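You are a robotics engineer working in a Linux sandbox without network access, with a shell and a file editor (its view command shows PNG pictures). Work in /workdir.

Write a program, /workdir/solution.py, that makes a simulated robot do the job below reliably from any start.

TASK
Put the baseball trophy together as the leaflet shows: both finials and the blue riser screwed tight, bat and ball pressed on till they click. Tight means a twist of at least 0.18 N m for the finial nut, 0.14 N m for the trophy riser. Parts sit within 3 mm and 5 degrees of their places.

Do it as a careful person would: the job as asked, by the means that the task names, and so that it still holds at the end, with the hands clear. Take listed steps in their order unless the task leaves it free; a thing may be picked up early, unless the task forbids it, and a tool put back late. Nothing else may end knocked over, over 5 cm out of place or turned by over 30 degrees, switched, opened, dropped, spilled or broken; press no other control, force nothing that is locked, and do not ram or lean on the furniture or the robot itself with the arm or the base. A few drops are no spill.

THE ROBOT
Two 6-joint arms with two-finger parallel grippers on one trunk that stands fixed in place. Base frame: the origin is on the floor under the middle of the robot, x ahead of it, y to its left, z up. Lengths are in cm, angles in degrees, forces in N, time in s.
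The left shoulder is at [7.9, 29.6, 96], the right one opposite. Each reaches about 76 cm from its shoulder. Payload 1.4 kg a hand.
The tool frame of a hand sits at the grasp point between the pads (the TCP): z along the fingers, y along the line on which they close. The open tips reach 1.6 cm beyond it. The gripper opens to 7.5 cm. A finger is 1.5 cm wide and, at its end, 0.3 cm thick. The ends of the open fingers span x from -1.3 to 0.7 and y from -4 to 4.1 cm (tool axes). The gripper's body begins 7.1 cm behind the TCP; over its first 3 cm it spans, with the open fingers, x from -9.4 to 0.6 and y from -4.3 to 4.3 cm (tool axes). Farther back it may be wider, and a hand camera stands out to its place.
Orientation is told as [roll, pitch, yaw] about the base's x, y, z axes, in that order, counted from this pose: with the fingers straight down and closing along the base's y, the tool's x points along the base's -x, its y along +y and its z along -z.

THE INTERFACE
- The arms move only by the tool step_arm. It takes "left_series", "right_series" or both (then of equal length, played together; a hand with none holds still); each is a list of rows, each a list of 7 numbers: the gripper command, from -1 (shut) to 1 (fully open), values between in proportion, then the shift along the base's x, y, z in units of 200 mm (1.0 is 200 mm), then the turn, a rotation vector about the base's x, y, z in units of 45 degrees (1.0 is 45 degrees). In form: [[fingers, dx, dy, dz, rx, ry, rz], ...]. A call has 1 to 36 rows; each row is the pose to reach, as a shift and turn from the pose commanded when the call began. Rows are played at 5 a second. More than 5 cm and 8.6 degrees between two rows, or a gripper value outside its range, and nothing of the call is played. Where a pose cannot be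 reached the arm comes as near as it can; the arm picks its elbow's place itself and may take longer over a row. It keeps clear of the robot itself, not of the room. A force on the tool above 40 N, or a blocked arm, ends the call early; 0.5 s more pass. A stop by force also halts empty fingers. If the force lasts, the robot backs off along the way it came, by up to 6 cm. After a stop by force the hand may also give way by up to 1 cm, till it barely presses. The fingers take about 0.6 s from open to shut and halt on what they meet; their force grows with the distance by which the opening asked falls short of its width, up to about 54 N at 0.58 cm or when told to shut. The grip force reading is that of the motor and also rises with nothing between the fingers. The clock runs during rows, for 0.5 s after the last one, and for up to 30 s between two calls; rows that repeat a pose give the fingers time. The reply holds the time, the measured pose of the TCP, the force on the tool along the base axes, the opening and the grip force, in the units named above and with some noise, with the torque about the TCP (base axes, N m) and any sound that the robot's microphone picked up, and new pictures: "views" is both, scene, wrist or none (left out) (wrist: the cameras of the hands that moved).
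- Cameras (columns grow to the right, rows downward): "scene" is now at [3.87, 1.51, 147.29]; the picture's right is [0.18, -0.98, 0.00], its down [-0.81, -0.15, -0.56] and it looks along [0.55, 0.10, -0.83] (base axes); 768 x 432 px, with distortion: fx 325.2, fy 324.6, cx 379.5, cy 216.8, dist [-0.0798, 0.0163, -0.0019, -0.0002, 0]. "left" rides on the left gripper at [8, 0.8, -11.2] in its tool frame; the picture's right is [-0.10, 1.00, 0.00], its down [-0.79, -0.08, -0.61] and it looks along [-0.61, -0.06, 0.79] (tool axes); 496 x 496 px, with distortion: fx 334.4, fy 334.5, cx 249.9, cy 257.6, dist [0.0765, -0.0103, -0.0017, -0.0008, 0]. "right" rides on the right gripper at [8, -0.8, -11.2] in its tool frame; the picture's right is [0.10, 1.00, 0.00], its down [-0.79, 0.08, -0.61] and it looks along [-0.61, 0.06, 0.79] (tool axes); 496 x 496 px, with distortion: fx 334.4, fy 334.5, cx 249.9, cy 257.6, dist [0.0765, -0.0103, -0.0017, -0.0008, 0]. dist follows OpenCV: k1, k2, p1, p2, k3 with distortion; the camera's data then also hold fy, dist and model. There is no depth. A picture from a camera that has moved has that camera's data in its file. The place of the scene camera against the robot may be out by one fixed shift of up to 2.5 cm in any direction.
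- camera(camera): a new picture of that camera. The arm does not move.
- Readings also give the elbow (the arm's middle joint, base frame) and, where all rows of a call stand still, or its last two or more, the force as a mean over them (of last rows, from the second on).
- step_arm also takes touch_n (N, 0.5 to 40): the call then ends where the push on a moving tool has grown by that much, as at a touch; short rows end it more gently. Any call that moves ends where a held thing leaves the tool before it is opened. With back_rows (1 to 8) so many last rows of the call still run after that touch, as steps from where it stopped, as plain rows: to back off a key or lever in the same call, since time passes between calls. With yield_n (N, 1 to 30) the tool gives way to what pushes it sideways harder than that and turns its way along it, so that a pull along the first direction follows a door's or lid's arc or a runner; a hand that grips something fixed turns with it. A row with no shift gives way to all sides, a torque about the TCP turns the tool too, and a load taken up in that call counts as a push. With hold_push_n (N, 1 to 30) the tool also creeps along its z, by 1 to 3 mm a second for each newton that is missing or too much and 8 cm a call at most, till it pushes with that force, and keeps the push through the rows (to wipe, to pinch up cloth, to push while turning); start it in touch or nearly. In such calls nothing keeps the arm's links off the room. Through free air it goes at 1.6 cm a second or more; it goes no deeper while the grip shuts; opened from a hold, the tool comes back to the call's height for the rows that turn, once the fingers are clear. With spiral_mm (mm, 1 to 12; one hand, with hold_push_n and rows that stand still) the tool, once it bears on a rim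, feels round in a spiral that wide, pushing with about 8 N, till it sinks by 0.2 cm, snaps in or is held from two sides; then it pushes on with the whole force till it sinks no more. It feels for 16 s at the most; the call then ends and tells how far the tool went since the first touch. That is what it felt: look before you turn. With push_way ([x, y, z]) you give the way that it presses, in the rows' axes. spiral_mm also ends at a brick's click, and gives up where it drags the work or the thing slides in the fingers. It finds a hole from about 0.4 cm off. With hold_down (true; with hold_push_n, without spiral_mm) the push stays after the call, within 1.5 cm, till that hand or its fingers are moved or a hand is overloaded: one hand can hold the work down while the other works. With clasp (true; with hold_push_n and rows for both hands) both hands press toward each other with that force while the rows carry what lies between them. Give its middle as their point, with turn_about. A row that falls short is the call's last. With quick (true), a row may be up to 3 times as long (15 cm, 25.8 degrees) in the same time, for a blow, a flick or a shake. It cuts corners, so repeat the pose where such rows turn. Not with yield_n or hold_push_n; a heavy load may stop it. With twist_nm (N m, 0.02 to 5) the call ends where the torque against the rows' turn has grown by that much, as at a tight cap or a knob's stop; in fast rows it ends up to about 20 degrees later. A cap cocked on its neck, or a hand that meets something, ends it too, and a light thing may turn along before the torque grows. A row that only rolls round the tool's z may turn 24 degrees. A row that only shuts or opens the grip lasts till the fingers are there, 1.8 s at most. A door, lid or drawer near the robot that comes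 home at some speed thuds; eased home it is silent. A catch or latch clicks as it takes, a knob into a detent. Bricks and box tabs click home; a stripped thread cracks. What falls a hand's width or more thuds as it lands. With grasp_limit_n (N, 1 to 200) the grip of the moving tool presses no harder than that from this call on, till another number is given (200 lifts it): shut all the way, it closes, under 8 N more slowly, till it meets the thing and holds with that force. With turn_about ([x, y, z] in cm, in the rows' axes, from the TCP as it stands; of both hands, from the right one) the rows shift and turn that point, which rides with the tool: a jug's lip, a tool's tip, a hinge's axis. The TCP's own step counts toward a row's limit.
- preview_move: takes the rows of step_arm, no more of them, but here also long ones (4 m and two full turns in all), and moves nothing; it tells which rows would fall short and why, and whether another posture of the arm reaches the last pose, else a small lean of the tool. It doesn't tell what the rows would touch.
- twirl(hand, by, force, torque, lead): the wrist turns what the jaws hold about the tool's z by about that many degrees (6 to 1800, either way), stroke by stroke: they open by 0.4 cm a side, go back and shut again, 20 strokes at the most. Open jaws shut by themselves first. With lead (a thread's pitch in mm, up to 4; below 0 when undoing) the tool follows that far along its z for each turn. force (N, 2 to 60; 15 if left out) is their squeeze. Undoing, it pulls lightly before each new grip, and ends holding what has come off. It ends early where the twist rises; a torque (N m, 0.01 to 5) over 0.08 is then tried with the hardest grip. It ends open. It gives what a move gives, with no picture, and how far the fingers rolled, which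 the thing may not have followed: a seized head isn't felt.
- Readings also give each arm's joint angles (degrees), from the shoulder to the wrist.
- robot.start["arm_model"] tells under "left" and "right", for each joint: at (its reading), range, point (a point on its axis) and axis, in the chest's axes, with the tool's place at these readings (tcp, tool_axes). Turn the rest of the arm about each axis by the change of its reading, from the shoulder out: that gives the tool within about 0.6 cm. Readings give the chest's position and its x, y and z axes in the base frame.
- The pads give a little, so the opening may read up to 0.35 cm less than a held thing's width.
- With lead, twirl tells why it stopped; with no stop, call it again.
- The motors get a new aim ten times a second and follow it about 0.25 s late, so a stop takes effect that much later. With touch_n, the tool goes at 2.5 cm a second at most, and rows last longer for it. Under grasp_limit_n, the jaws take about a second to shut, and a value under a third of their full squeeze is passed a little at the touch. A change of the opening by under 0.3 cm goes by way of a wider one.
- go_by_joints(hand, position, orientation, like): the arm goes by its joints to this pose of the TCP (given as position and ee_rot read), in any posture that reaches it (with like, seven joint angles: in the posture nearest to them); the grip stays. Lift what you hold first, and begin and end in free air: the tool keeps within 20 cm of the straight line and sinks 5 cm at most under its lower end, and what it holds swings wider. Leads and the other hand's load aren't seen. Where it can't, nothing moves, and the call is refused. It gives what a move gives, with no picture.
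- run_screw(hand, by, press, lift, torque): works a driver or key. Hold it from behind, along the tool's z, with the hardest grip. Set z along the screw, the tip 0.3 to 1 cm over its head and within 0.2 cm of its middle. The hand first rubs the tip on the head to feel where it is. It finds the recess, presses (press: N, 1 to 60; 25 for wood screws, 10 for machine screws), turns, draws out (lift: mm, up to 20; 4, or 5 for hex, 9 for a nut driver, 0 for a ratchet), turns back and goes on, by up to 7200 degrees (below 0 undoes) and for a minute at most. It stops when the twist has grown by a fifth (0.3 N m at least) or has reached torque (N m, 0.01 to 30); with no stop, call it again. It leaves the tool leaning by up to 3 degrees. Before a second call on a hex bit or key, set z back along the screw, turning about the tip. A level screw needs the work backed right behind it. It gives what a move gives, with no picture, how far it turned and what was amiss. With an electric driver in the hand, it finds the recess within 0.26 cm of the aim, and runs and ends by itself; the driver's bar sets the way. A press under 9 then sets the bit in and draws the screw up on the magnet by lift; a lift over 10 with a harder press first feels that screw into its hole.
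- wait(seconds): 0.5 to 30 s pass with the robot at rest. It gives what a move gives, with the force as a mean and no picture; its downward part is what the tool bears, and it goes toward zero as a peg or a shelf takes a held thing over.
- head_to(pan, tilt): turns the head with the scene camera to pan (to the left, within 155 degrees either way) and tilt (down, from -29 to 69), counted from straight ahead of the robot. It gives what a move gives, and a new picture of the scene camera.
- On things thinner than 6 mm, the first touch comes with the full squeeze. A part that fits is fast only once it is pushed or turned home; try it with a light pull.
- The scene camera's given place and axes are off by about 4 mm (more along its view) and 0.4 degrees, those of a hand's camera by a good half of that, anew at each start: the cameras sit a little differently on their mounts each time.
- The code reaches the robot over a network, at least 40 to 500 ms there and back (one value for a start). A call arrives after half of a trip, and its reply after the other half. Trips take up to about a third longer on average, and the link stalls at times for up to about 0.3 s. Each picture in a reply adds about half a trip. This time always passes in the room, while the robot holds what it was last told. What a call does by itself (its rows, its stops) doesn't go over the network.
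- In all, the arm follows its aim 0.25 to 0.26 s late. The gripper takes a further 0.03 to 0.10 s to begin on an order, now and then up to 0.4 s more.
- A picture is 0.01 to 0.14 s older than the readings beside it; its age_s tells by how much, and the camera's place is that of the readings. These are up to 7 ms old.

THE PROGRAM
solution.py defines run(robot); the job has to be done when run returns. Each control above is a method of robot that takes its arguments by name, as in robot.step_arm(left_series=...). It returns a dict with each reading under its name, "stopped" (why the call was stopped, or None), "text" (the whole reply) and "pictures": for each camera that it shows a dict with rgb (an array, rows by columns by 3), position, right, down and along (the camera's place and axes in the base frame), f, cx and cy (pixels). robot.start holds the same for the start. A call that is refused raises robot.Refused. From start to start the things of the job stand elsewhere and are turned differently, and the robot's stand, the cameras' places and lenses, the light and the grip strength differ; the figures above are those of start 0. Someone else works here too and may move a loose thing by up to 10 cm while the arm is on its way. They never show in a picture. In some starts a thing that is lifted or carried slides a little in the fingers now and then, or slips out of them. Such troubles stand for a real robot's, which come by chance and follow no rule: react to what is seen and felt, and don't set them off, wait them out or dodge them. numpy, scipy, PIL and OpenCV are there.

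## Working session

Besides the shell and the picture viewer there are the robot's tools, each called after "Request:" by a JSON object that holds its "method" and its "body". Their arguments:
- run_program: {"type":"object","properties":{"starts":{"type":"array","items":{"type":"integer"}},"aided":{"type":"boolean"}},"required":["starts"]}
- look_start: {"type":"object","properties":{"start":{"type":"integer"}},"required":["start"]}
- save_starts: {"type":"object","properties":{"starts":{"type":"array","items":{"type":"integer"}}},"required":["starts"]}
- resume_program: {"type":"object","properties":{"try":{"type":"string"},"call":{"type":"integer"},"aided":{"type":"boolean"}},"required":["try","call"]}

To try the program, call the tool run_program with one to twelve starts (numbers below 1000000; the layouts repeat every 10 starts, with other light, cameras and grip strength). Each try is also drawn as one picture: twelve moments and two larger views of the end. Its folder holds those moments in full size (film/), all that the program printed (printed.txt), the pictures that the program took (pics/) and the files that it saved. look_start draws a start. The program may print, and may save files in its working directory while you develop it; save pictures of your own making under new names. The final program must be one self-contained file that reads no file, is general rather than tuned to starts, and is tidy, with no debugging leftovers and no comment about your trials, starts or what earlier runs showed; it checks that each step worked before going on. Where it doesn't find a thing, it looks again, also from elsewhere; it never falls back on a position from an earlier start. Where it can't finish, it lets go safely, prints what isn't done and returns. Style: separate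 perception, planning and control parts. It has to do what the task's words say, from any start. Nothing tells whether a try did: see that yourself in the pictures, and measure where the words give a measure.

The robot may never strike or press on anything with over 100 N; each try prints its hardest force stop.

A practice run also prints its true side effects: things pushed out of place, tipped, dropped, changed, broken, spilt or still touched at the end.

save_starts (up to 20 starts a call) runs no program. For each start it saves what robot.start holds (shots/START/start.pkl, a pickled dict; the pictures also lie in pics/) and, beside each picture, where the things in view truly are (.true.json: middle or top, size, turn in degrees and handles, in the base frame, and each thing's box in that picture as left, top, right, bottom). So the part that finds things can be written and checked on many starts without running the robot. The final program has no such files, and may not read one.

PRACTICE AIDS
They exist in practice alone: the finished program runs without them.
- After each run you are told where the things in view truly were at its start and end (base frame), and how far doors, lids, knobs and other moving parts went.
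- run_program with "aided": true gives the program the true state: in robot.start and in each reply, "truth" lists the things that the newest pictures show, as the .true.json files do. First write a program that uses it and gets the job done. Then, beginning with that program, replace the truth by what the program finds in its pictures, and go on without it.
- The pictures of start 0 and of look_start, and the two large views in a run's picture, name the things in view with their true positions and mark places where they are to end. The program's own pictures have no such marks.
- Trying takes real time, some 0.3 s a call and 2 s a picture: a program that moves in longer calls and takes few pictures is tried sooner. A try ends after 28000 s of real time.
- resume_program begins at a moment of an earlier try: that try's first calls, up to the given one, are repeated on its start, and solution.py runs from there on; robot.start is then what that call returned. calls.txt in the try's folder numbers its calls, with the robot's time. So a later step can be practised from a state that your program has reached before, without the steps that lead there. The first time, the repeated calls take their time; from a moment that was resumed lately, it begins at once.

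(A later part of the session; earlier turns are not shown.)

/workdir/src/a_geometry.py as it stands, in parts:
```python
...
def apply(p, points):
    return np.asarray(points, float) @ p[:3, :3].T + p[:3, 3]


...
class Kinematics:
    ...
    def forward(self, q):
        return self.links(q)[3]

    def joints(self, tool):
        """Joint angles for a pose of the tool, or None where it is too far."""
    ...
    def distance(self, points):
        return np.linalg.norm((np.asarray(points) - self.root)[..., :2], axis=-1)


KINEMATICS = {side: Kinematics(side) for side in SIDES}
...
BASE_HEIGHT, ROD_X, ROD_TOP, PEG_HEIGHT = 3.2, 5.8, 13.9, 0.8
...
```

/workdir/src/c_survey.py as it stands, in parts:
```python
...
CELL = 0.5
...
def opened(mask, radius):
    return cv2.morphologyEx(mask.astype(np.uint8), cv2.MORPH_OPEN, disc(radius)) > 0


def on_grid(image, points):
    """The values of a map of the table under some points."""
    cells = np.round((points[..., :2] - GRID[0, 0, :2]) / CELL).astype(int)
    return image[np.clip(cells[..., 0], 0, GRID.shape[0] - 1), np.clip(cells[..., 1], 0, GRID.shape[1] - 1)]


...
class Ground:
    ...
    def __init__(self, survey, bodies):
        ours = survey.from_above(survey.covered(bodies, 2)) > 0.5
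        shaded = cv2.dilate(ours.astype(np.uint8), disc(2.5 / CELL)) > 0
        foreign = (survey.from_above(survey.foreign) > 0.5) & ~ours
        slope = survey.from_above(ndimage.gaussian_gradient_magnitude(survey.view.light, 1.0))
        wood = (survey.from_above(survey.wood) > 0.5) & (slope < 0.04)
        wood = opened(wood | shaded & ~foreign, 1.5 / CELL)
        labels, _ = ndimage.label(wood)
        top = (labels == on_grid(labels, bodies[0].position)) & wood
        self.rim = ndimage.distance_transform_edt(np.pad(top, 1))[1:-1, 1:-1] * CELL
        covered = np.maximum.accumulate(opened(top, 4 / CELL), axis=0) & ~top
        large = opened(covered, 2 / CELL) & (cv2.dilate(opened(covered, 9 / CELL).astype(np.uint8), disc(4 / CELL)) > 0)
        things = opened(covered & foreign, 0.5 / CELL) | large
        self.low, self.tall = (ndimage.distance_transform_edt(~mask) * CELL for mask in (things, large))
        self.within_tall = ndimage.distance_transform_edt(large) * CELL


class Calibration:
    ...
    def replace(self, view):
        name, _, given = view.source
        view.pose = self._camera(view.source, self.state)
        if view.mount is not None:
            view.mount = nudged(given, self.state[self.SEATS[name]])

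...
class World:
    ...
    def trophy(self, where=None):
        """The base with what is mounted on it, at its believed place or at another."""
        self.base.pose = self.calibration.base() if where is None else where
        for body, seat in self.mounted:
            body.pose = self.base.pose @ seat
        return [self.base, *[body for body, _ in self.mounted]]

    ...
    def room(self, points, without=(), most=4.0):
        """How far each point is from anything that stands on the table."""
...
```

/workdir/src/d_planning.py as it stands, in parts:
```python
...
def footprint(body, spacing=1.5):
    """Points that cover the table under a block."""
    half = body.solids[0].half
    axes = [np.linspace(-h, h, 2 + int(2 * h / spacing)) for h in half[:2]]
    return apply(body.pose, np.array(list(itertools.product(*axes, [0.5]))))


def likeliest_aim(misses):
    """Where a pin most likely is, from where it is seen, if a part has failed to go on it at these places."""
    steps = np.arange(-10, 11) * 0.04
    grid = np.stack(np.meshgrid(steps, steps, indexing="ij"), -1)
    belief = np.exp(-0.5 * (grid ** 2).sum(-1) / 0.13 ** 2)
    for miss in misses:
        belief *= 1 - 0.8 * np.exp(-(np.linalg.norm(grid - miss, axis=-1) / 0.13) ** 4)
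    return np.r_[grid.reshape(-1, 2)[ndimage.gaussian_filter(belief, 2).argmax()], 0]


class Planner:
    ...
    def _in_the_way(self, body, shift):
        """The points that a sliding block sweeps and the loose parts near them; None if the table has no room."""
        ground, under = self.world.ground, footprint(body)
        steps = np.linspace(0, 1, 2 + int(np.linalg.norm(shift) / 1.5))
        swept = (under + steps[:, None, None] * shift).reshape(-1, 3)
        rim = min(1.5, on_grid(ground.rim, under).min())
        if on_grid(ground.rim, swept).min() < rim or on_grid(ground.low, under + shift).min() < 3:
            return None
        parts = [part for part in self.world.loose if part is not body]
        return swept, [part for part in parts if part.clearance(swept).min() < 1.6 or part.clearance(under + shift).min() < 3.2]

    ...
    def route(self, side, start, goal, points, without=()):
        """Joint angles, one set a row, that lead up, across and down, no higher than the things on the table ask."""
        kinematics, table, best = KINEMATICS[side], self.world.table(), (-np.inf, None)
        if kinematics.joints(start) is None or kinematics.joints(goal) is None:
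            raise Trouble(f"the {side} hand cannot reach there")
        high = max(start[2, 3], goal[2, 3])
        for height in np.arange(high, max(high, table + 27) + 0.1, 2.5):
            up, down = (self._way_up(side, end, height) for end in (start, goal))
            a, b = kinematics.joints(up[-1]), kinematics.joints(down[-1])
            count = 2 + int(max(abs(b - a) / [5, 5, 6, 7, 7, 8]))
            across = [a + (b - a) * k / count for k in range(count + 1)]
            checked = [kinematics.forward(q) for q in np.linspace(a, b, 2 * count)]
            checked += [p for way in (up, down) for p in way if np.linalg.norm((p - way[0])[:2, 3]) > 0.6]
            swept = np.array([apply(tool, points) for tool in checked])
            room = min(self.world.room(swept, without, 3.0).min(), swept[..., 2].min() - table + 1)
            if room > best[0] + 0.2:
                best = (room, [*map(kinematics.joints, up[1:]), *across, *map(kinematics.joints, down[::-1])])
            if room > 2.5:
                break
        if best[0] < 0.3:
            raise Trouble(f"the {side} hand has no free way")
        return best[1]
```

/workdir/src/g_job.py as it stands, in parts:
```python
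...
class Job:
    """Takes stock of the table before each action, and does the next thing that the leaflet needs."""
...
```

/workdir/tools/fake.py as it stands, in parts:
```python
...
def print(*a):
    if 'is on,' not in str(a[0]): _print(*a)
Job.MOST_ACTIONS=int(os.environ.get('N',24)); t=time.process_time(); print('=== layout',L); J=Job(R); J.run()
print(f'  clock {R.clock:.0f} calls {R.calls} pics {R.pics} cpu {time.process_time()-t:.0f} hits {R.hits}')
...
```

View /workdir/view/a.png

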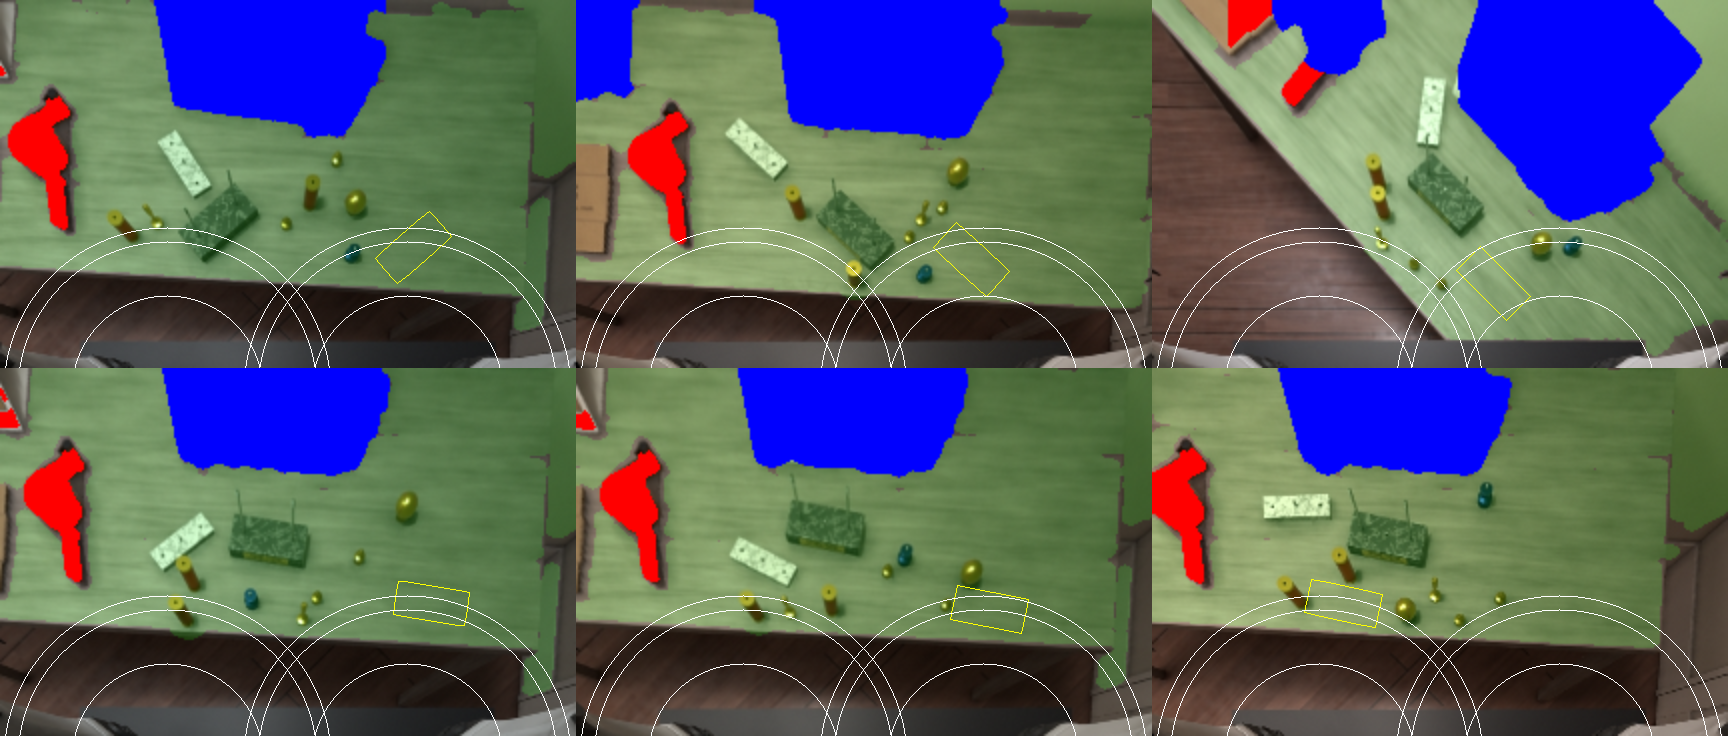

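```bash
cd /workdir && (for L in 1 3 4; do timeout 150 python3 tools/fake.py $L; done > view/f1.txt 2>&1 &  for L in 9 7 2; do timeout 150 python3 tools/fake.py $L; done > view/f2.txt 2>&1; wait); cut -c1-200 view/f1.txt view/f2.txt
```

```text
=== layout 1
there is no room for the base within reach
there is no room for the base within reach
there is no room for the base within reach
there is no room for the base within reach
there is no room for the base within reach
there is no room for the base within reach
there is no room for the base within reach
not done: bat, column, column, slab, finial, finial, riser, ball
  clock 51 calls 9 pics 11 cpu 1 hits set()
base [ 39.2 -11.9] -135.0 [('finial', array([ 49., -16.])), ('finial', array([ 56., -22.])), ('bat', array([32.,  4.])), ('slab', array([60., 14.])), ('ball', array([ 61., -33.])), ('base', array([ 39
=== layout 3
     66 pick right finial [ 44. -12.] lean 16 ease 4.5
     81 put_down [ 52. -32.]
    106 pick right finial [ 51. -20.] lean 16 ease 4.6
    121 put_down [ 46. -40.]
    145 pick right bat [ 48. -14.] lean 16 ease 5.3
    160 put_down [ 38. -46.]
    185 pick right riser [ 34. -15.] lean 16 ease 5.3
    200 put_down [ 52. -46.]
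    240 slide right base by [ -6. -29.] to [ 38. -30.] lean 16
    269 pick right bat [ 38. -46.] lean 16 ease 5.3
    319 pick right column [33.  2.] lean 16 ease 5.3
    378 pick left column [50. 16.] lean 16 ease 5.3
    391 put_down [40.  0.]
    418 pick right column [40. -0.] lean 16 ease 5.3
    477 pick left slab [66. 26.] lean 32 ease 4.2
    491 put_down [42. -2.]
    519 pick right slab [42. -2.] lean 16 ease 4.5
    577 pick right finial [ 52. -32.] lean 16 ease 5.0
    794 pick right finial [ 46. -40.] lean 16 ease 5.0
   1012 pick right riser [ 52. -46.] lean 16 ease 5.3
   1230 pick right ball [ 58. -23.] lean 16 ease 4.8
the trophy is put together
  clock 1260 calls 524 pics 136 cpu 23 hits set()
=== layout 4
the right hand has no free way
the right hand has no free way
the right hand has no free way
the right hand has no free way
the right hand has no free way
the right hand has no free way
the right hand has no free way
the right hand has no free way
not done: bat, column, column, slab, finial, finial, riser, ball
  clock 31 calls 8 pics 4 cpu 1 hits {('tall', 0)}
base [53.7 -1.7] -135.0 [('finial', array([32., -1.])), ('finial', array([37.,  6.])), ('bat', array([42., 14.])), ('slab', array([75.,  2.])), ('ball', array([ 41., -25.])), ('base', array([54., -2.]
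=== layout 9
     71 pick right finial [ 44. -21.] lean 16 ease 5.2
     85 put_down [ 52. -46.]
    113 pick right finial [52. -6.] lean 24 ease 4.3
    127 put_down [ 56. -38.]
    152 pick right ball [ 50. -26.] lean 16 ease 5.3
    166 put_down [ 44. -46.]
    189 pick right ball [ 44. -46.] lean 16 ease 5.3
    201 put_down [ 40. -46.]
    227 pick right column [43.  8.] lean 24 ease 5.1
    242 put_down [ 58. -30.]
    269 pick right riser [ 56. -10.] lean 24 ease 5.1
    285 put_down [ 58. -44.]
    325 slide left base by [-12. -27.] to [ 47. -22.] lean 45
    366 slide right base by [-4. -9.] to [ 42. -34.] lean 16
    394 pick right ball [ 40. -46.] lean 16 ease 3.2
    415 put_down [ 50. -18.]
    444 pick right bat [42. 18.] lean 32 ease 4.5
    495 pick right column [ 58. -30.] lean 16 ease 5.2
    559 pick right column [42. 26.] lean 49 ease 4.1
    574 put_down [46. -8.]
    601 pick right column [46. -8.] lean 16 ease 5.3
    658 pick left slab [54. 24.] lean 16 ease 5.1
    672 put_down [48. -2.]
    700 pick right slab [48. -2.] lean 16 ease 4.6
    753 pick right finial [ 52. -46.] lean 16 ease 5.0
    970 pick right finial [ 56. -38.] lean 16 ease 4.6
   1190 pick right riser [ 58. -44.] lean 24 ease 4.7
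   1408 pick right ball [ 50. -18.] lean 16 ease 5.3
the trophy is put together
  clock 1437 calls 584 pics 155 cpu 26 hits set()
=== layout 7
     72 pick right finial [ 56. -18.] lean 16 ease 5.3
     85 put_down [ 58. -40.]
    111 pick right bat [40. -4.] lean 16 ease 5.3
    127 put_down [ 54. -46.]
    171 slide right base by [-14. -40.] to [ 44. -39.] lean 45
    200 pick right bat [ 54. -46.] lean 16 ease 5.2
    253 pick right column [40. 25.] lean 45 ease 4.3
    268 put_down [ 50. -16.]
    294 pick right column [ 50. -16.] lean 16 ease 5.3
    351 pick left column [49. 23.] lean 45 ease 4.3
    365 put_down [ 50. -16.]
    395 pick right column [ 50. -16.] lean 16 ease 5.3
    452 pick left slab [59. 26.] lean 49 ease 3.7
    468 put_down [ 52. -18.]
    498 pick right slab [ 52. -18.] lean 16 ease 4.8
    551 pick right finial [46. -7.] lean 16 ease 5.3
    768 pick right finial [ 58. -40.] lean 24 ease 4.3
    990 pick right riser [45.  9.] lean 24 ease 5.1
   1208 pick right ball [ 66. -28.] lean 32 ease 4.3
the trophy is put together
  clock 1238 calls 512 pics 131 cpu 21 hits {('slab', 6, 'finial'), ('slab', 5, 'finial')}
=== layout 2
     70 pick right finial [47.  0.] lean 24 ease 4.5
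     86 put_down [ 52. -46.]
    112 pick right ball [ 51. -16.] lean 16 ease 5.3
    126 put_down [ 40. -46.]
    151 pick right column [52. -6.] lean 24 ease 5.1
    165 put_down [ 58. -38.]
    191 pick right riser [ 40. -16.] lean 16 ease 5.3
    205 put_down [ 58. -30.]
    253 slide right base by [ -5. -48.] to [ 42. -34.] lean 39
    288 slide right base by [-0.  3.] to [ 41. -29.] lean 16
    318 pick left bat [48. 32.] lean 16 ease 5.0
    332 put_down [42. -2.]
    360 pick right bat [42. -2.] lean 16 ease 5.3
    408 pick right column [ 58. -38.] lean 16 ease 5.0
    466 pick left column [45. 38.] lean 16 ease 5.3
    480 put_down [42. -2.]
    508 pick right column [42. -2.] lean 16 ease 5.3
    566 pick left slab [62. 25.] lean 24 ease 4.3
    580 put_down [44. -4.]
    608 pick right slab [44. -4.] lean 16 ease 4.4
    661 pick right finial [ 52. -46.] lean 16 ease 5.3
    881 pick right finial [ 63. -12.] lean 32 ease 4.8
   1102 pick right riser [ 58. -30.] lean 16 ease 5.0
   1317 pick right ball [ 40. -46.] lean 16 ease 5.3
the trophy is put together
  clock 1346 calls 553 pics 145 cpu 26 hits {('slab', 6, 'finial')}
```

```bash
cd /workdir && sed -n '/^class Kinematics/,/^KINEMATICS/p' src/a_geometry.py; grep -n "def hand_rotation" -A8 src/a_geometry.py;  grep -n "def hand_points" -B22 -A14 src/a_geometry.py
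```

```text
class Kinematics:
    """One arm: yaw, shoulder, elbow, wrist pitch, wrist yaw, roll."""

    UPPER, FORE, FORE_RISE, WRIST, HAND, HAND_OFFSET, SHOULDER = 26.4, 24.5, 6.0, 7.4, 16.63, 4.4, 2.0
    LOW = np.array([-148.0, -88, 2, -88, 2, -118])
    HIGH = np.array([173.0, 118, 175, 88, 178, 118])
    STRETCHED = 14.0

    def __init__(self, side):
        self.sign = SIDES[side]
        self.root = np.array([6.0, 30.0 * self.sign, 96.0])

    def links(self, q):
        """Elbow, wrist pitch point, wrist yaw point and the tool's pose."""
        yaw, shoulder, elbow, pitch, side, roll = np.radians(q)
        out = np.array([np.cos(yaw), -self.sign * np.sin(yaw), 0])
        across = np.array([-out[1], out[0], 0])

        def along(angle):
            return out * np.sin(angle) + UP * np.cos(angle)

        fore, hand = shoulder + elbow, shoulder + elbow + pitch
        at_elbow = self.root + self.SHOULDER * out + self.UPPER * along(shoulder)
        at_pitch = at_elbow + self.FORE * along(fore) + self.FORE_RISE * along(fore - np.pi / 2)
        at_yaw = at_pitch + self.WRIST * along(hand)
        z = along(hand) * np.sin(side) - across * self.sign * np.cos(side)
        x0 = along(hand + np.pi / 2)
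        x = x0 * np.cos(roll) - self.sign * np.cross(z, x0) * np.sin(roll)
        tool = pose(at_yaw + self.HAND * z + self.HAND_OFFSET * x, np.array([x, np.cross(z, x), z]).T)
        return at_elbow, at_pitch, at_yaw, tool

    def forward(self, q):
        return self.links(q)[3]

    def joints(self, tool):
        """Joint angles for a pose of the tool, or None where it is too far."""
        x, z = tool[:3, 0], tool[:3, 2]
        at_yaw = tool[:3, 3] - self.HAND * z - self.HAND_OFFSET * x - self.root
        yaw = np.arctan2(at_yaw[1], at_yaw[0])
        out = np.array([np.cos(yaw), np.sin(yaw), 0])
        across = np.array([-out[1], out[0], 0])
        hand = np.arctan2(z @ out, z[2]) % (2 * np.pi)
        reach = at_yaw @ out - self.SHOULDER - self.WRIST * np.sin(hand)
        rise = at_yaw[2] - self.WRIST * np.cos(hand)
        fore = np.hypot(self.FORE, self.FORE_RISE)
        cosine = (reach ** 2 + rise ** 2 - self.UPPER ** 2 - fore ** 2) / (2 * self.UPPER * fore)
        if abs(cosine) > 1:
            return None
        bend = np.arccos(cosine)
        shoulder = np.arctan2(reach, rise) - np.arctan2(fore * np.sin(bend), self.UPPER + fore * cosine)
        elbow = bend + np.arctan2(self.FORE_RISE, self.FORE)
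        x0 = out * np.cos(hand) - UP * np.sin(hand)
        roll = np.arctan2(x0 @ np.cross(x, z), x0 @ x)
        side = np.pi / 2 + self.sign * np.arcsin(np.clip(z @ across, -1, 1))
        return np.degrees([-self.sign * yaw, shoulder, elbow, hand - shoulder - elbow, side, -self.sign * roll])

    def margin(self, tool, offsets=0.0, bend=0.0):
        """Degrees left to the nearest end of a joint, with the elbow kept bent; below zero the pose can't be reached."""
        q = self.joints(tool)
        if q is None:
            return -90.0
        q = q - offsets
        return float(min((q - self.LOW).min(), (self.HIGH - q).min(), (q[2] - self.STRETCHED - bend) / 2.5))

    def jacobian(self, q):
        """cm and degrees of the tool for a degree of each joint."""
        here = self.forward(q)
        return np.array([difference(self.forward(q + step), here) for step in np.eye(6) * 0.01]).T * 100

    def bearing(self, point):
        return heading(np.asarray(point) - self.root)

    def distance(self, points):
        return np.linalg.norm((np.asarray(points) - self.root)[..., :2], axis=-1)


KINEMATICS = {side: Kinematics(side) for side in SIDES}
97:def hand_rotation(yaw, lean):
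98-    """Fingers down, leaning forward by lean, with the camera looking toward yaw."""
99-    return turn(UP * yaw) @ turn([0, -lean, 0]) @ FINGERS_DOWN
100-
101-
102-class Kinematics:
103-    """One arm: yaw, shoulder, elbow, wrist pitch, wrist yaw, roll."""
104-
105-    UPPER, FORE, FORE_RISE, WRIST, HAND, HAND_OFFSET, SHOULDER = 26.4, 24.5, 6.0, 7.4, 16.63, 4.4, 2.0
360-WRIST = np.array(list(itertools.product((-0.3, -8.5), (-4.0, 4.0), (-10.5, -26.0))))
361-
362-
363-def finger_corners(opening):
364-    return [(FINGER + [0, opening / 2, 0]) * [1, s, 1] for s in (1, -1)]
365-
366-
367-def skin(corners, spacing):
368-    """Points that cover the surface of a convex piece."""
369-    points = []
370-    for triangle in corners[ConvexHull(corners).simplices]:
371-        n = 1 + int(np.linalg.norm(triangle - np.roll(triangle, 1, 0), axis=1).max() / spacing)
372-        points.append(np.array([(i, j, n - i - j) for i in range(n + 1) for j in range(n + 1 - i)]) / n @ triangle)
373-    points = np.vstack([corners, *points])
374-    thinned = np.unique(np.round(points / spacing), axis=0, return_index=True)[1]
375-    return points[np.union1d(thinned, np.arange(len(corners)))]
376-
377-
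378-FINGER_SKIN = skin(FINGER, 1.1)
379-WRIST_SKIN = np.vstack([skin(PALM, 1.8), skin(CAMERA, 1.8), skin(CAMERA_STALK, 1.8), skin(WRIST, 3.0)])
380-
381-
382:def hand_points(opening):
383-    finger = FINGER_SKIN + [0, opening / 2, 0]
384-    return np.vstack([finger, finger * [1, -1, 1], WRIST_SKIN])
```

```bash
cd /workdir && timeout 300 python3 tools/t14.py 1568; timeout 100 python3 tools/fake.py 4 v | head
```

```text
1 there is no room for the base within reach
5 right [ 37.5 -22.5] [37.2 -7.6] 9
6 left [42. 27.] [52.8 15. ] 9
8 left [45. 21.] [55.8 13.1] 9
=== layout 4
the right hand has no free way
the right hand has no free way
the right hand has no free way
the right hand has no free way
the right hand has no free way
the right hand has no free way
the right hand has no free way
the right hand has no free way
not done: bat, column, column, slab, finial, finial, riser, ball
```

View /workdir/view/a.png

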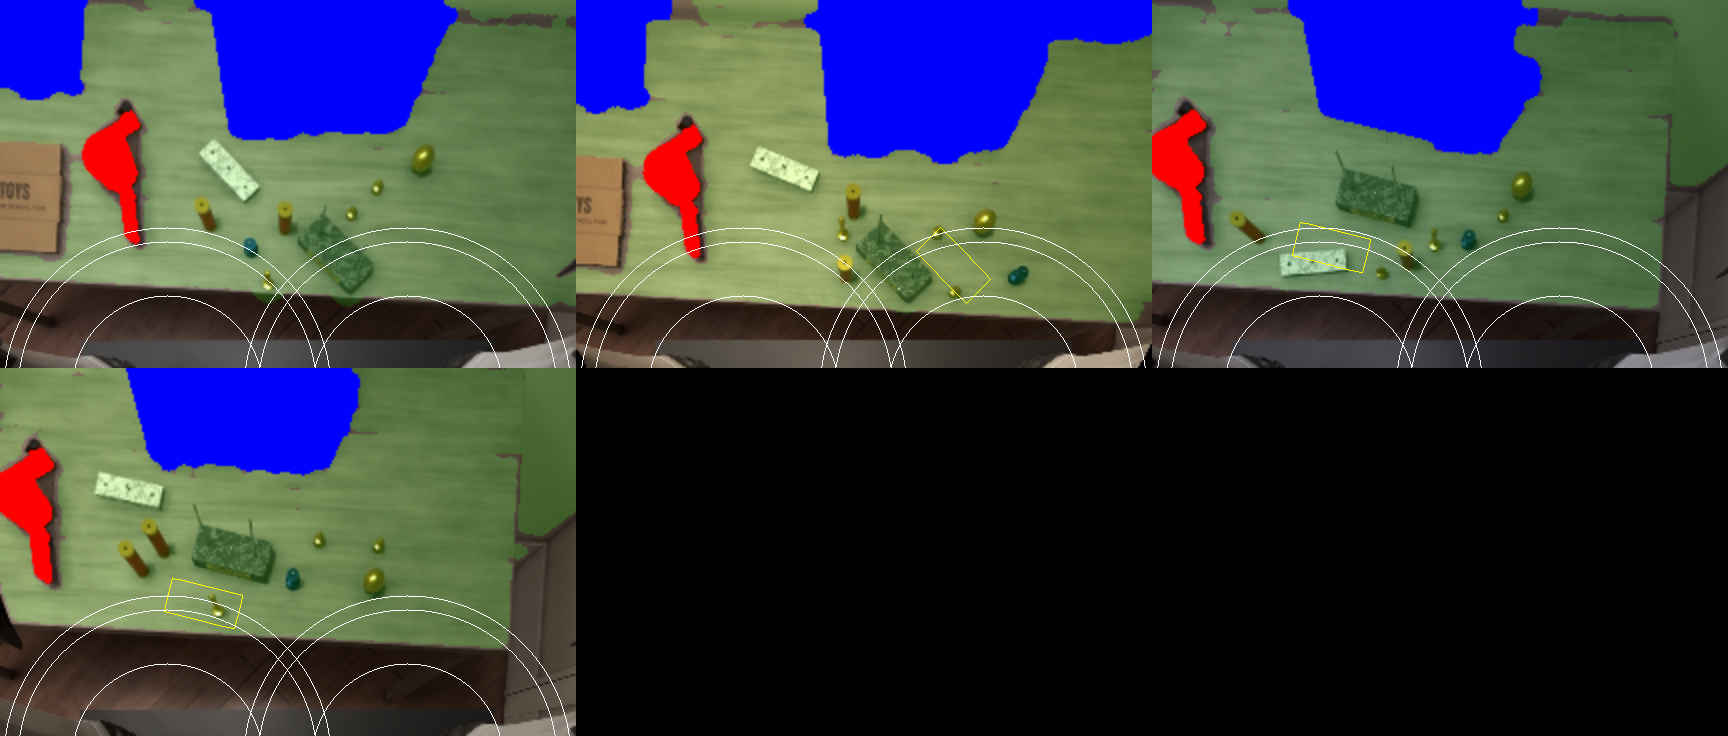

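View /workdir/tools/parked/4.png

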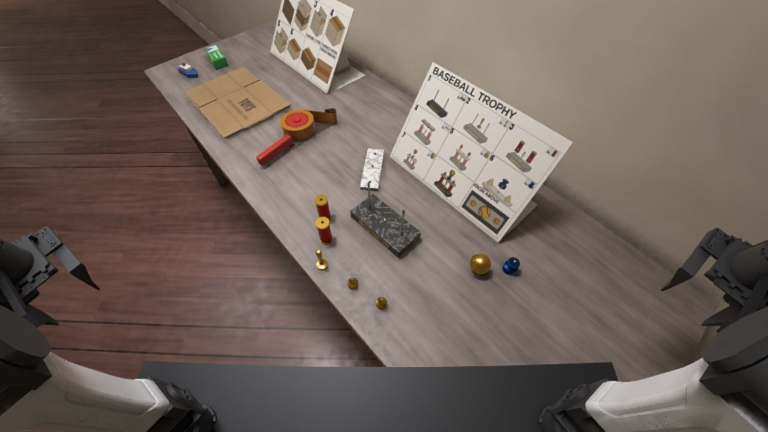

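```bash
cd /workdir && cat > tools/t15.py <<'E'
sys_argv=None
import sys; sys.argv=['x','1']
exec(open('/workdir/tools/t14.py').read())
base=W.trophy()[0]; under=footprint(base); print('rim now',on_grid(G.rim,under).min())
rods=apply(base.pose,[[ROD_X,0,0],[-ROD_X,0,0]]); K=KINEMATICS['right']; print(K.distance(rods))
for sh in ([0,-6,0],[0,-10,0],[-1,-14,0],[0,-14,0],[1,-16,0]):
    sh=np.array(sh,float); steps=np.linspace(0,1,12); swept=(under+steps[:,None,None]*sh).reshape(-1,3); r=on_grid(G.rim,swept)
    print(sh,K.distance(rods+sh),r.min(),swept[r.argmin()],on_grid(G.low,under+sh).min())
cv2.imwrite('view/a.png',cv2.resize(np.clip(G.rim*30,0,255).astype(np.uint8)[::-1,::-1],None,fx=3,fy=3,interpolation=0))
E
python3 tools/t15.py; cat > /tmp/f4.py <<'E'
import sys; sys.argv=['x','4']
src=open('/workdir/tools/fake.py').read().replace("Job.MOST_ACTIONS=int(os.environ.get('N',24))","""
_r=Planner.route
def route(s,side,start,goal,points,without=()):
    try: return _r(s,side,start,goal,points,without)
    finally:
        for n,t in (('start',start),('goal',goal)):
            p=apply(t,points); r=s.world.room(p); print(side,n,t[:3,3],r.min(),p[r.argmin()])
Planner.route=route
Job.MOST_ACTIONS=3""")
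exec(src)
E
timeout 100 python3 /tmp/f4.py
```

```text
1 there is no room for the base within reach
rim now 2.9154759474226504
[32.29 43.41]
[ 0. -6.  0.] [30.18 40.67] 0.5 [ 29.83 -19.62  74.5 ] 22.0
[  0. -10.   0.] [29.37 39.25] 0.5 [ 29.83 -19.8   74.5 ] 22.0
[ -1. -14.   0.] [28.1  37.22] 0.0 [ 29.47 -20.35  74.5 ] 23.0
[  0. -14.   0.] [29.1  38.19] 0.5 [ 29.83 -20.35  74.5 ] 22.0
[  1. -16.   0.] [30.17 38.8 ] 0.5 [ 30.1  -19.62  74.5 ] 21.0
=== layout 4
left start [26.34 46.24 98.93] 4.0 [25.78 49.97 97.32]
left goal [22. 52. 99.] 4.0 [18.99 54.25 97.34]
right start [ 25.52  -9.81 100.23] 4.0 [24.98 -6.07 98.63]
right goal [ 22. -52.  99.] 4.0 [ 24.73 -49.43  97.34]
right start [ 22. -52.  99.] 4.0 [ 24.73 -49.43  97.34]
right goal [44.73 -7.02 87.37] 3.37097477735119 [48.34 -9.24 86.91]
right start [44.73 -7.02 87.39] 3.3684504573219884 [48.34 -9.24 86.93]
right goal [ 49.41 -11.2   87.37] 3.1844960750536444 [46.8  -7.86 86.91]
right start [ 49.42 -11.2   87.4 ] 3.1736659135911096 [46.81 -7.86 86.93]
right goal [44.43 -1.   88.75] 3.368167605802894 [46.   -5.18 88.02]
right start [44.43 -1.   88.75] 3.3692940328539605 [46.   -5.18 88.02]
right goal [ 22. -52.  99.] 4.0 [ 24.73 -49.43  97.34]
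the right hand has no free way
right start [44.43 -1.   88.75] 3.3692940328539605 [46.   -5.18 88.02]
right goal [ 22. -52.  99.] 4.0 [ 24.73 -49.43  97.34]
the right hand has no free way
right start [44.43 -1.   88.75] 3.3692940328539605 [46.   -5.18 88.02]
right goal [ 22. -52.  99.] 4.0 [ 24.73 -49.43  97.34]
the right hand has no free way
not done: bat, column, column, slab, finial, finial, riser, ball
  clock 31 calls 8 pics 4 cpu 1 hits {('tall', 0)}
base [53.7 -1.7] -135.0 [('finial', array([32., -1.])), ('finial', array([37.,  6.])), ('bat', array([42., 14.])), ('slab', array([75.,  2.])), ('ball', array([ 41., -25.])), ('base', array([54., -2.])), ('column', array([50., 14.])), ('column', array([57., 15.])), ('riser', array([ 41., -33.]))]
```

View /workdir/view/a.png

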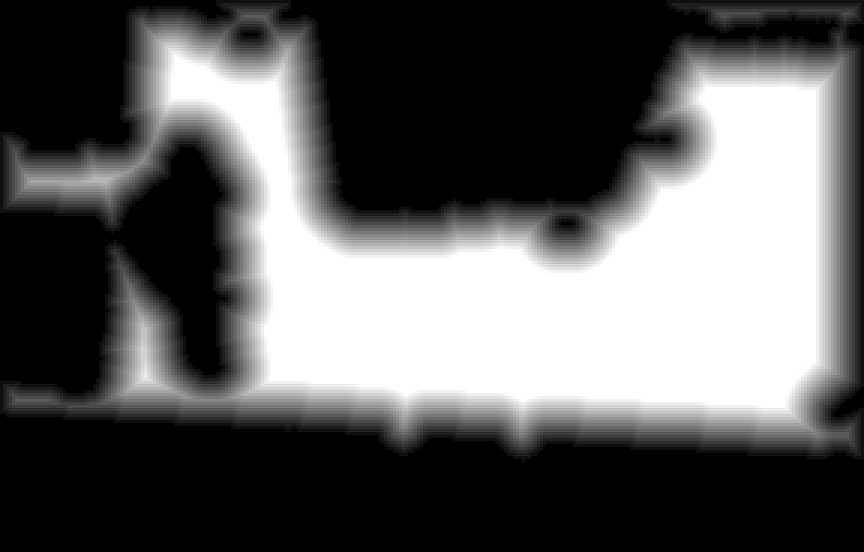

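```bash
cd /workdir && python3 - <<'E'
p='src/c_survey.py'; s=open(p).read()
s=s.replace('''        top = (labels == on_grid(labels, bodies[0].position)) & wood
''','''        top = (labels == on_grid(labels, bodies[0].position)) & wood
        outline = np.zeros(top.shape, np.uint8)
        if (top & ~shaded).any():
            cv2.fillConvexPoly(outline, cv2.convexHull(cv2.findNonZero((top & ~shaded).astype(np.uint8))), 1)
        top = ~opened(~top, 0.5 / CELL) & (outline > 0)
''')
open(p,'w').write(s)
p='src/d_planning.py'; s=open(p).read()
s=s.replace('''        rim = min(1.5, on_grid(ground.rim, under).min())
        if on_grid(ground.rim, swept).min() < rim or on_grid(ground.low, under + shift).min() < 3:
            return None
''','''        inner = body.position + 0.8 * (under - body.position) + steps[:, None, None] * shift
        if (on_grid(ground.rim, inner).min() < 0.5 or on_grid(ground.rim, under + shift).min() < 0.5
                or on_grid(ground.low, under + shift).min() < 3 or on_grid(ground.low, swept).min() < 0.5):
            return None
''')
old=s[s.index("            a, b = kinematics.joints(up[-1]), kinematics.joints(down[-1])"):s.index("        if best[0] < 0.3:")]
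new='''            a, b = kinematics.joints(up[-1]), kinematics.joints(down[-1])
            near, far = sorted((a, b), key=lambda q: kinematics.distance(kinematics.forward(q)[:3, 3]))
            for corners in ((a, b), (a, np.r_[far[0], near[1:]], b)):
                across = joint_path(corners, 1.0)
                checked = [kinematics.forward(q) for q in joint_path(corners, 0.5)]
                checked += [p for way in (up, down) for p in way if np.linalg.norm((p - way[0])[:2, 3]) > 0.6]
                swept = np.array([apply(tool, points) for tool in checked])
                room = min(self.world.room(swept, without, 3.0).min(), swept[..., 2].min() - table + 1)
                if room > best[0] + 0.2:
                    best = (room, [*map(kinematics.joints, up[1:]), *across, *map(kinematics.joints, down[::-1])])
                if room > 2.5:
                    return best[1]
'''
s=s.replace(old,new)
s=s.replace('''def likeliest_aim(''','''def joint_path(corners, pace):
    """Joint angles from corner to corner, in steps that at pace 1 each fit a row."""
    path = [corners[0]]
    for a, b in zip(corners, corners[1:]):
        path += list(np.linspace(a, b, 3 + int(max(abs(b - a) / [5, 5, 6, 7, 7, 8]) / pace))[1:])
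    return path


def likeliest_aim(''')
open(p,'w').write(s)
E
(for L in 1 4 0 5; do timeout 150 python3 tools/fake.py $L; done > view/f1.txt 2>&1 &  for L in 9 7 2 3; do timeout 150 python3 tools/fake.py $L; done > view/f2.txt 2>&1; wait); grep -v "pick\|put_down" view/f1.txt view/f2.txt -h | cut -c1-200; grep -c put_down view/f1.txt view/f2.txt
```

```text
=== layout 1
    104 slide right base by [ -0. -17.] to [ 39. -31.] lean 16
the trophy is put together
  clock 1159 calls 480 pics 121 cpu 20 hits set()
=== layout 4
     89 slide left base by [-21. -12.] to [ 30. -15.] lean 32
    361 slide left slab by [-13.   5.] to [61.  7.] lean 49
the trophy is put together
  clock 1201 calls 484 pics 119 cpu 21 hits {('table', 3, None), ('table', 3, 'slab'), ('tall', 5)}
=== layout 0
    138 slide left base by [-16.  12.] to [39. 26.] lean 24
the trophy is put together
  clock 1143 calls 480 pics 121 cpu 19 hits set()
=== layout 5
    150 slide right base by [  0. -15.] to [ 37. -25.] lean 16
the trophy is put together
  clock 1159 calls 479 pics 121 cpu 21 hits set()
=== layout 9
    184 slide left base by [-17.  16.] to [41. 28.] lean 32
the trophy is put together
  clock 1273 calls 525 pics 136 cpu 22 hits set()
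=== layout 7
    185 slide left base by [-15.  17.] to [40. 23.] lean 32
the trophy is put together
  clock 1227 calls 508 pics 131 cpu 21 hits set()
=== layout 2
    251 slide right base by [ -5. -38.] to [ 41. -24.] lean 39
the trophy is put together
  clock 1308 calls 540 pics 141 cpu 23 hits {('slab', 6, 'finial')}
=== layout 3
    198 slide right base by [ -6. -21.] to [ 37. -23.] lean 16
the trophy is put together
  clock 1224 calls 508 pics 131 cpu 22 hits set()
view/f1.txt:11
view/f2.txt:23
```

```bash
cd /workdir && cat tools/trace.py tools/strip.py tools/build.py; (timeout 150 python3 tools/fake.py 6 | tail -2 & timeout 150 python3 tools/fake.py 8 | tail -2; wait)
```

```text
# ---- test harness: watchdog and trace
import os, pickle, sys, threading, time, traceback
np.set_printoptions(precision=2, suppress=True, linewidth=220)
_LIMIT, _MOST_TROUBLES = 3000, 8
_T0 = time.time()
_timer = threading.Timer(_LIMIT + 400, lambda: os._exit(3)); _timer.daemon = True; _timer.start()
_S = dict(calls=0, truth={}, job=None, troubles=0, fit=None, pic=None)
_LOG, _CALLS = [], []
_KIND = {'trophy base': 'base', 'trophy column': 'column', 'marble slab': 'slab', 'little bat': 'bat', 'finial nut': 'finial', 'trophy riser': 'riser', 'trophy ball': 'ball'}
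_F = open('trace.txt', 'w')
class _Stop(BaseException): pass
def _t(*a):
    job = _S['job']
    print(f"{_S['calls']:4d} {job.link.reply['clock'] if job else 0:6.1f}", *a, file=_F, flush=True)
_call = Link.call
def _traced_call(self, control, **k):
    if time.time() - _T0 > _LIMIT: raise _Stop('time')
    r = _call(self, control, **k); _S['calls'] += 1
    new = control == 'head_to' or k.get('views', 'none') != 'none'
    if new:
        _S['pic'] = _S['calls']; _S['truth'] = [t for t in r.get('truth') or [] if t['name'] in _KIND]
    side = 'left' if 'left_series' in k else 'right'
    _CALLS.append((_S['calls'], control, {a: b for a, b in k.items()}, {a: b for a, b in r.items() if a not in ('pictures', 'arm_model')}))
    if r['stopped'] or 'heard' in r['text'] or 'out of reach' in r['text']:
        _t('   !', r['stopped'] or '', ' '.join(l for l in r['text'].splitlines() if 'heard' in l or 'out of reach' in l)[:200], 'F', r[side + '_force'], 'M', r[side + '_moment'])
    return r
Link.call = _traced_call
def _true(kind, near):
    c = [t for t in _S['truth'] if _KIND[t['name']] == kind]
    return min(c, key=lambda t: np.linalg.norm(np.array(t['centre']) - near)) if c else None
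def _err(b):
    t = _true(b.kind, b.middle())
    return '?' if t is None else f"{np.array(t['centre'][:2]) - b.middle()[:2]}" + (f" tilt {t['tilt']}" if t.get('tilt', 0) > 3 else '')
_fit = fit
def fit(views, bodies, unknowns, *a, **k):
    s = _fit(views, bodies, unknowns, *a, **k); _S.setdefault('sup', []).append(round(mean_support(s), 2)); return s
def _wrap(cls, name, after=None, before=None):
    f = getattr(cls, name)
    def g(s, *a, **k):
        if before: _t(before(s, *a))
        if cls is World: _S['sup'] = []
        t0 = time.process_time(); r = None
        try: r = f(s, *a, **k)
        except Trouble as e:
            if cls is World: _t(f'   {name} FAILED', _S['sup'])
            raise
        finally:
            if cls is World and a and isinstance(a[0], View):
                held = [x for x in a[1:2] if isinstance(x, Body)]
                if name == 'measure_grip' and r is not None: a[1].pose = a[0].tool() @ r
                _LOG.append(dict(pic=_S['pic'], what=name, side=a[0].source[0], pose=a[0].pose.copy(), mount=a[0].mount, opening=a[0].opening, truth=_S['truth'], part=[(b.kind, b.pose.copy()) for b in held],
                                 trophy=[(b.kind, b.pose.copy()) for b in ([s.base] + [m[0] for m in s.mounted] if s.base else [])], loose=[(b.kind, b.pose.copy()) for b in s.loose], state=s.calibration.state.copy()))
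        if after:
            try: _t(after(s, r, *a), *([f'[{time.process_time() - t0:.1f}s]'] if time.process_time() - t0 > 2 else []))
            except Exception as e: _t('trace error', name, repr(e))
        return r
    setattr(cls, name, g)
def _g(grip): return f'{grip[:3, 3]} axis {grip[:3, 2]}'
_wrap(World, 'take_in', lambda s, r, v, w: f"  stock table {s.table():.2f} base {s.base.position[:2]} {heading(s.base.pose[:, 0]):.0f} e{_err(s.trophy()[0])} {_S['sup']} " + ' '.join(f"{b.kind[:3]}{'' if b.upright() else 'LYING'}{b.position[:2].round()}e{_err(b)}" for b in s.loose) + (' MISSING' if len(s.loose) < len(w) else ''))
_wrap(World, 'measure_grip', lambda s, r, v, p, g: f"   grip {_g(r)} moved {difference(r, g)[:3]} {angle_between(r[:3, 2], g[:3, 2]):.1f} {_S['sup']}")
_wrap(World, 'sight', lambda s, r, v, *a: f"   sight {_S['sup']} base e{_err(s.trophy()[0])} table {s.table():.2f} off {s.calibration.offsets(v.source[0])}")
_wrap(World, 'locate', lambda s, r, v, p: f"   locate {p.kind} {p.position} e{_err(p)} {_S['sup']}")
_wrap(World, 'gap_under', lambda s, r, v, p, seat: f"   gap {r if r is None else round(r, 2)} {_S['sup']} true {(_true(p.kind, p.middle()) or {}).get('foot_top_z', [99])[0] - 74 - seat[2]:.1f} tilt {(_true(p.kind, p.middle()) or {}).get('tilt')}")
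_wrap(Planner, 'station', lambda s, r: f'station {r}')
_wrap(Hand, 'take', lambda s, r, h: f"  taken width {s.arm.width()} grip {_g(s.grip)}", lambda s, h: f"TAKE {s.side} {h.part.kind} {h.part.position[:2]} lean {h.lean} ease {h.ease:.1f} spread {h.grip.spread}")
_wrap(Hand, 'put_down', lambda s, r, p: f"  put {s.world.loose[-1].position}", lambda s, p: 'PUT DOWN')
_wrap(Hand, 'slide', lambda s, r, p: f"  slid to {p.hold.part.position}", lambda s, p: f'SLIDE {p.hold.part.kind} by {p.shift}')
_wrap(Hand, 'mount', None, lambda s, st: f'MOUNT {st.kind}')
_wrap(Hand, 'screw', None, lambda s, st: f'SCREW {st.kind}')
_wrap(Hand, 'calibrate', None, lambda s, *a: f'CALIBRATE {s.side}')
def _true_miss(s, seat):
    b = _true('base', np.zeros(3)); p = _true(s.hold.part.kind, s.arm.tool()[:3, 3])
    if b is None or p is None: return ''
    yaw = heading(s.world.base.pose[:, 0]); yaw += wrapped(b['yaw'] - yaw, 180)
    return f"true {(np.array(p['centre']) - [*b['centre'][:2], 74]) @ turn(UP * yaw) - seat[:3, 3] - UP * Body(s.hold.part.kind, pose()).middle()[2]} tilt {p.get('tilt')}"
_wrap(Hand, '_miss', lambda s, r, seen, seat: f"  miss {(seen @ s.grip)[:3, 3] - seat[:3, 3]} {r[2]:.1f} {_true_miss(s, seat)}")
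_wrap(Hand, '_press', lambda s, r, *a: f"  pressed {s.arm.link.clicked} F {s.arm.reading('force')}")
_wrap(Hand, '_enter', lambda s, r, *a: '  entered')
_wrap(Hand, '_line_up', lambda s, r, *a: '  lined up')
_wrap(Hand, 'press_again', None, lambda s: 'PRESS AGAIN')
_wrap(Hand, '_grip_nut', lambda s, r, st, f: f"   nut {f} width {s.arm.width()} at {apply(s.arm.tool(), PAD)} M {s.arm.reading('moment')}")
_wrap(Hand, '_find_nut', lambda s, r, st: f"  seat {r[0]}")
_wrap(Hand, '_tighten', lambda s, r, *a: f"  tighten {r} {np.array([c[3][s.side + '_moment'][2] for c in _CALLS[_S['mark']:]])}", lambda s, *a: _S.update(mark=len(_CALLS)) or '  tighten')
_wrap(Arm, 'settle', lambda s, r, goal, *a: f'   settled {difference(s.tool(), goal)}')
_act = Job.act
def _traced_act(self):
    try: _act(self)
    except Trouble as e:
        _t('TROUBLE', e); _S['troubles'] += 1
        if _S['troubles'] >= _MOST_TROUBLES: raise _Stop('troubles')
        raise
    except Exception:
        _t(traceback.format_exc()); raise
Job.act = _traced_act
_HOOKS = []
def run(robot):
    job = _S['job'] = Job(robot)
    for h in _HOOKS: h(job)
    try: job.run()
    except _Stop as e: print('harness stop:', e)
    finally:
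        _t('END done', job.done, f'real {time.time() - _T0:.0f} cpu {time.process_time():.0f}')
        pickle.dump(dict(log=_LOG, calls=_CALLS), open('log.pkl', 'wb'))

def _strip_hook(job):
    h = int(abs(job.link.reply['left_position'][0]) * 100) % 3
    if h: return
    fasten = Job.fasten
    def strip(self, step):
        fasten(self, step)
        if step.kind != 'riser': return
        for st in (step, LEAFLET[5]):
            hand = self.hands[self.worker]; arm = hand.arm; arm.opening = hand.NUT_OPENING[st.kind]
            foot = apply(self.world.calibration.base(), st.seat)
            hand.travel(shifted(hand._upright(foot, 20), UP * 4.8)); foot = apply(arm.tool() @ inverse(hand.sight()), st.seat)
            arm.approach(hand._upright(foot, 20)); crack = False
            for k in range(4):
                hand._turn_open_hand(foot, 20, last=(14, 14, 12, 10, 8, 6)); M = []
                for change in np.diff(hand._circle(foot, arm.tool(), [0, -2, -4, -6]), axis=0): arm.urge(change); M.append(hand._twist())
                hand._grip_nut(st, 54)
                for change in np.diff(hand._circle(foot, arm.tool(), np.arange(0, -45, -2)), axis=0):
                    arm.urge(change); M.append(hand._twist()); crack = 'crack' in arm.link.reply['text']
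                    if crack: break
                _t('STRIP', st.kind, crack, np.array(M)); arm.relax(); arm.set_fingers(hand.NUT_OPENING[st.kind])
                if crack: break
            hand.rise(4.8)
    Job.fasten = strip
_HOOKS.append(_strip_hook)
import glob,sys
fs=sorted(glob.glob('/workdir/src/[a-z]_*.py'))+['/workdir/'+a for a in sys.argv[1:]]
s=''.join(open(f).read() for f in fs)
compile(s,'solution.py','exec'); open('/workdir/solution.py','w').write(s); print(len(s.split('\n')),'lines')
the trophy is put together
  clock 1148 calls 479 pics 121 cpu 19 hits set()
the trophy is put together
  clock 1213 calls 507 pics 131 cpu 19 hits set()
```

```bash
cd /workdir && python3 tools/build.py tools/trace.py tools/strip.py
```

```text
2384 lines
```

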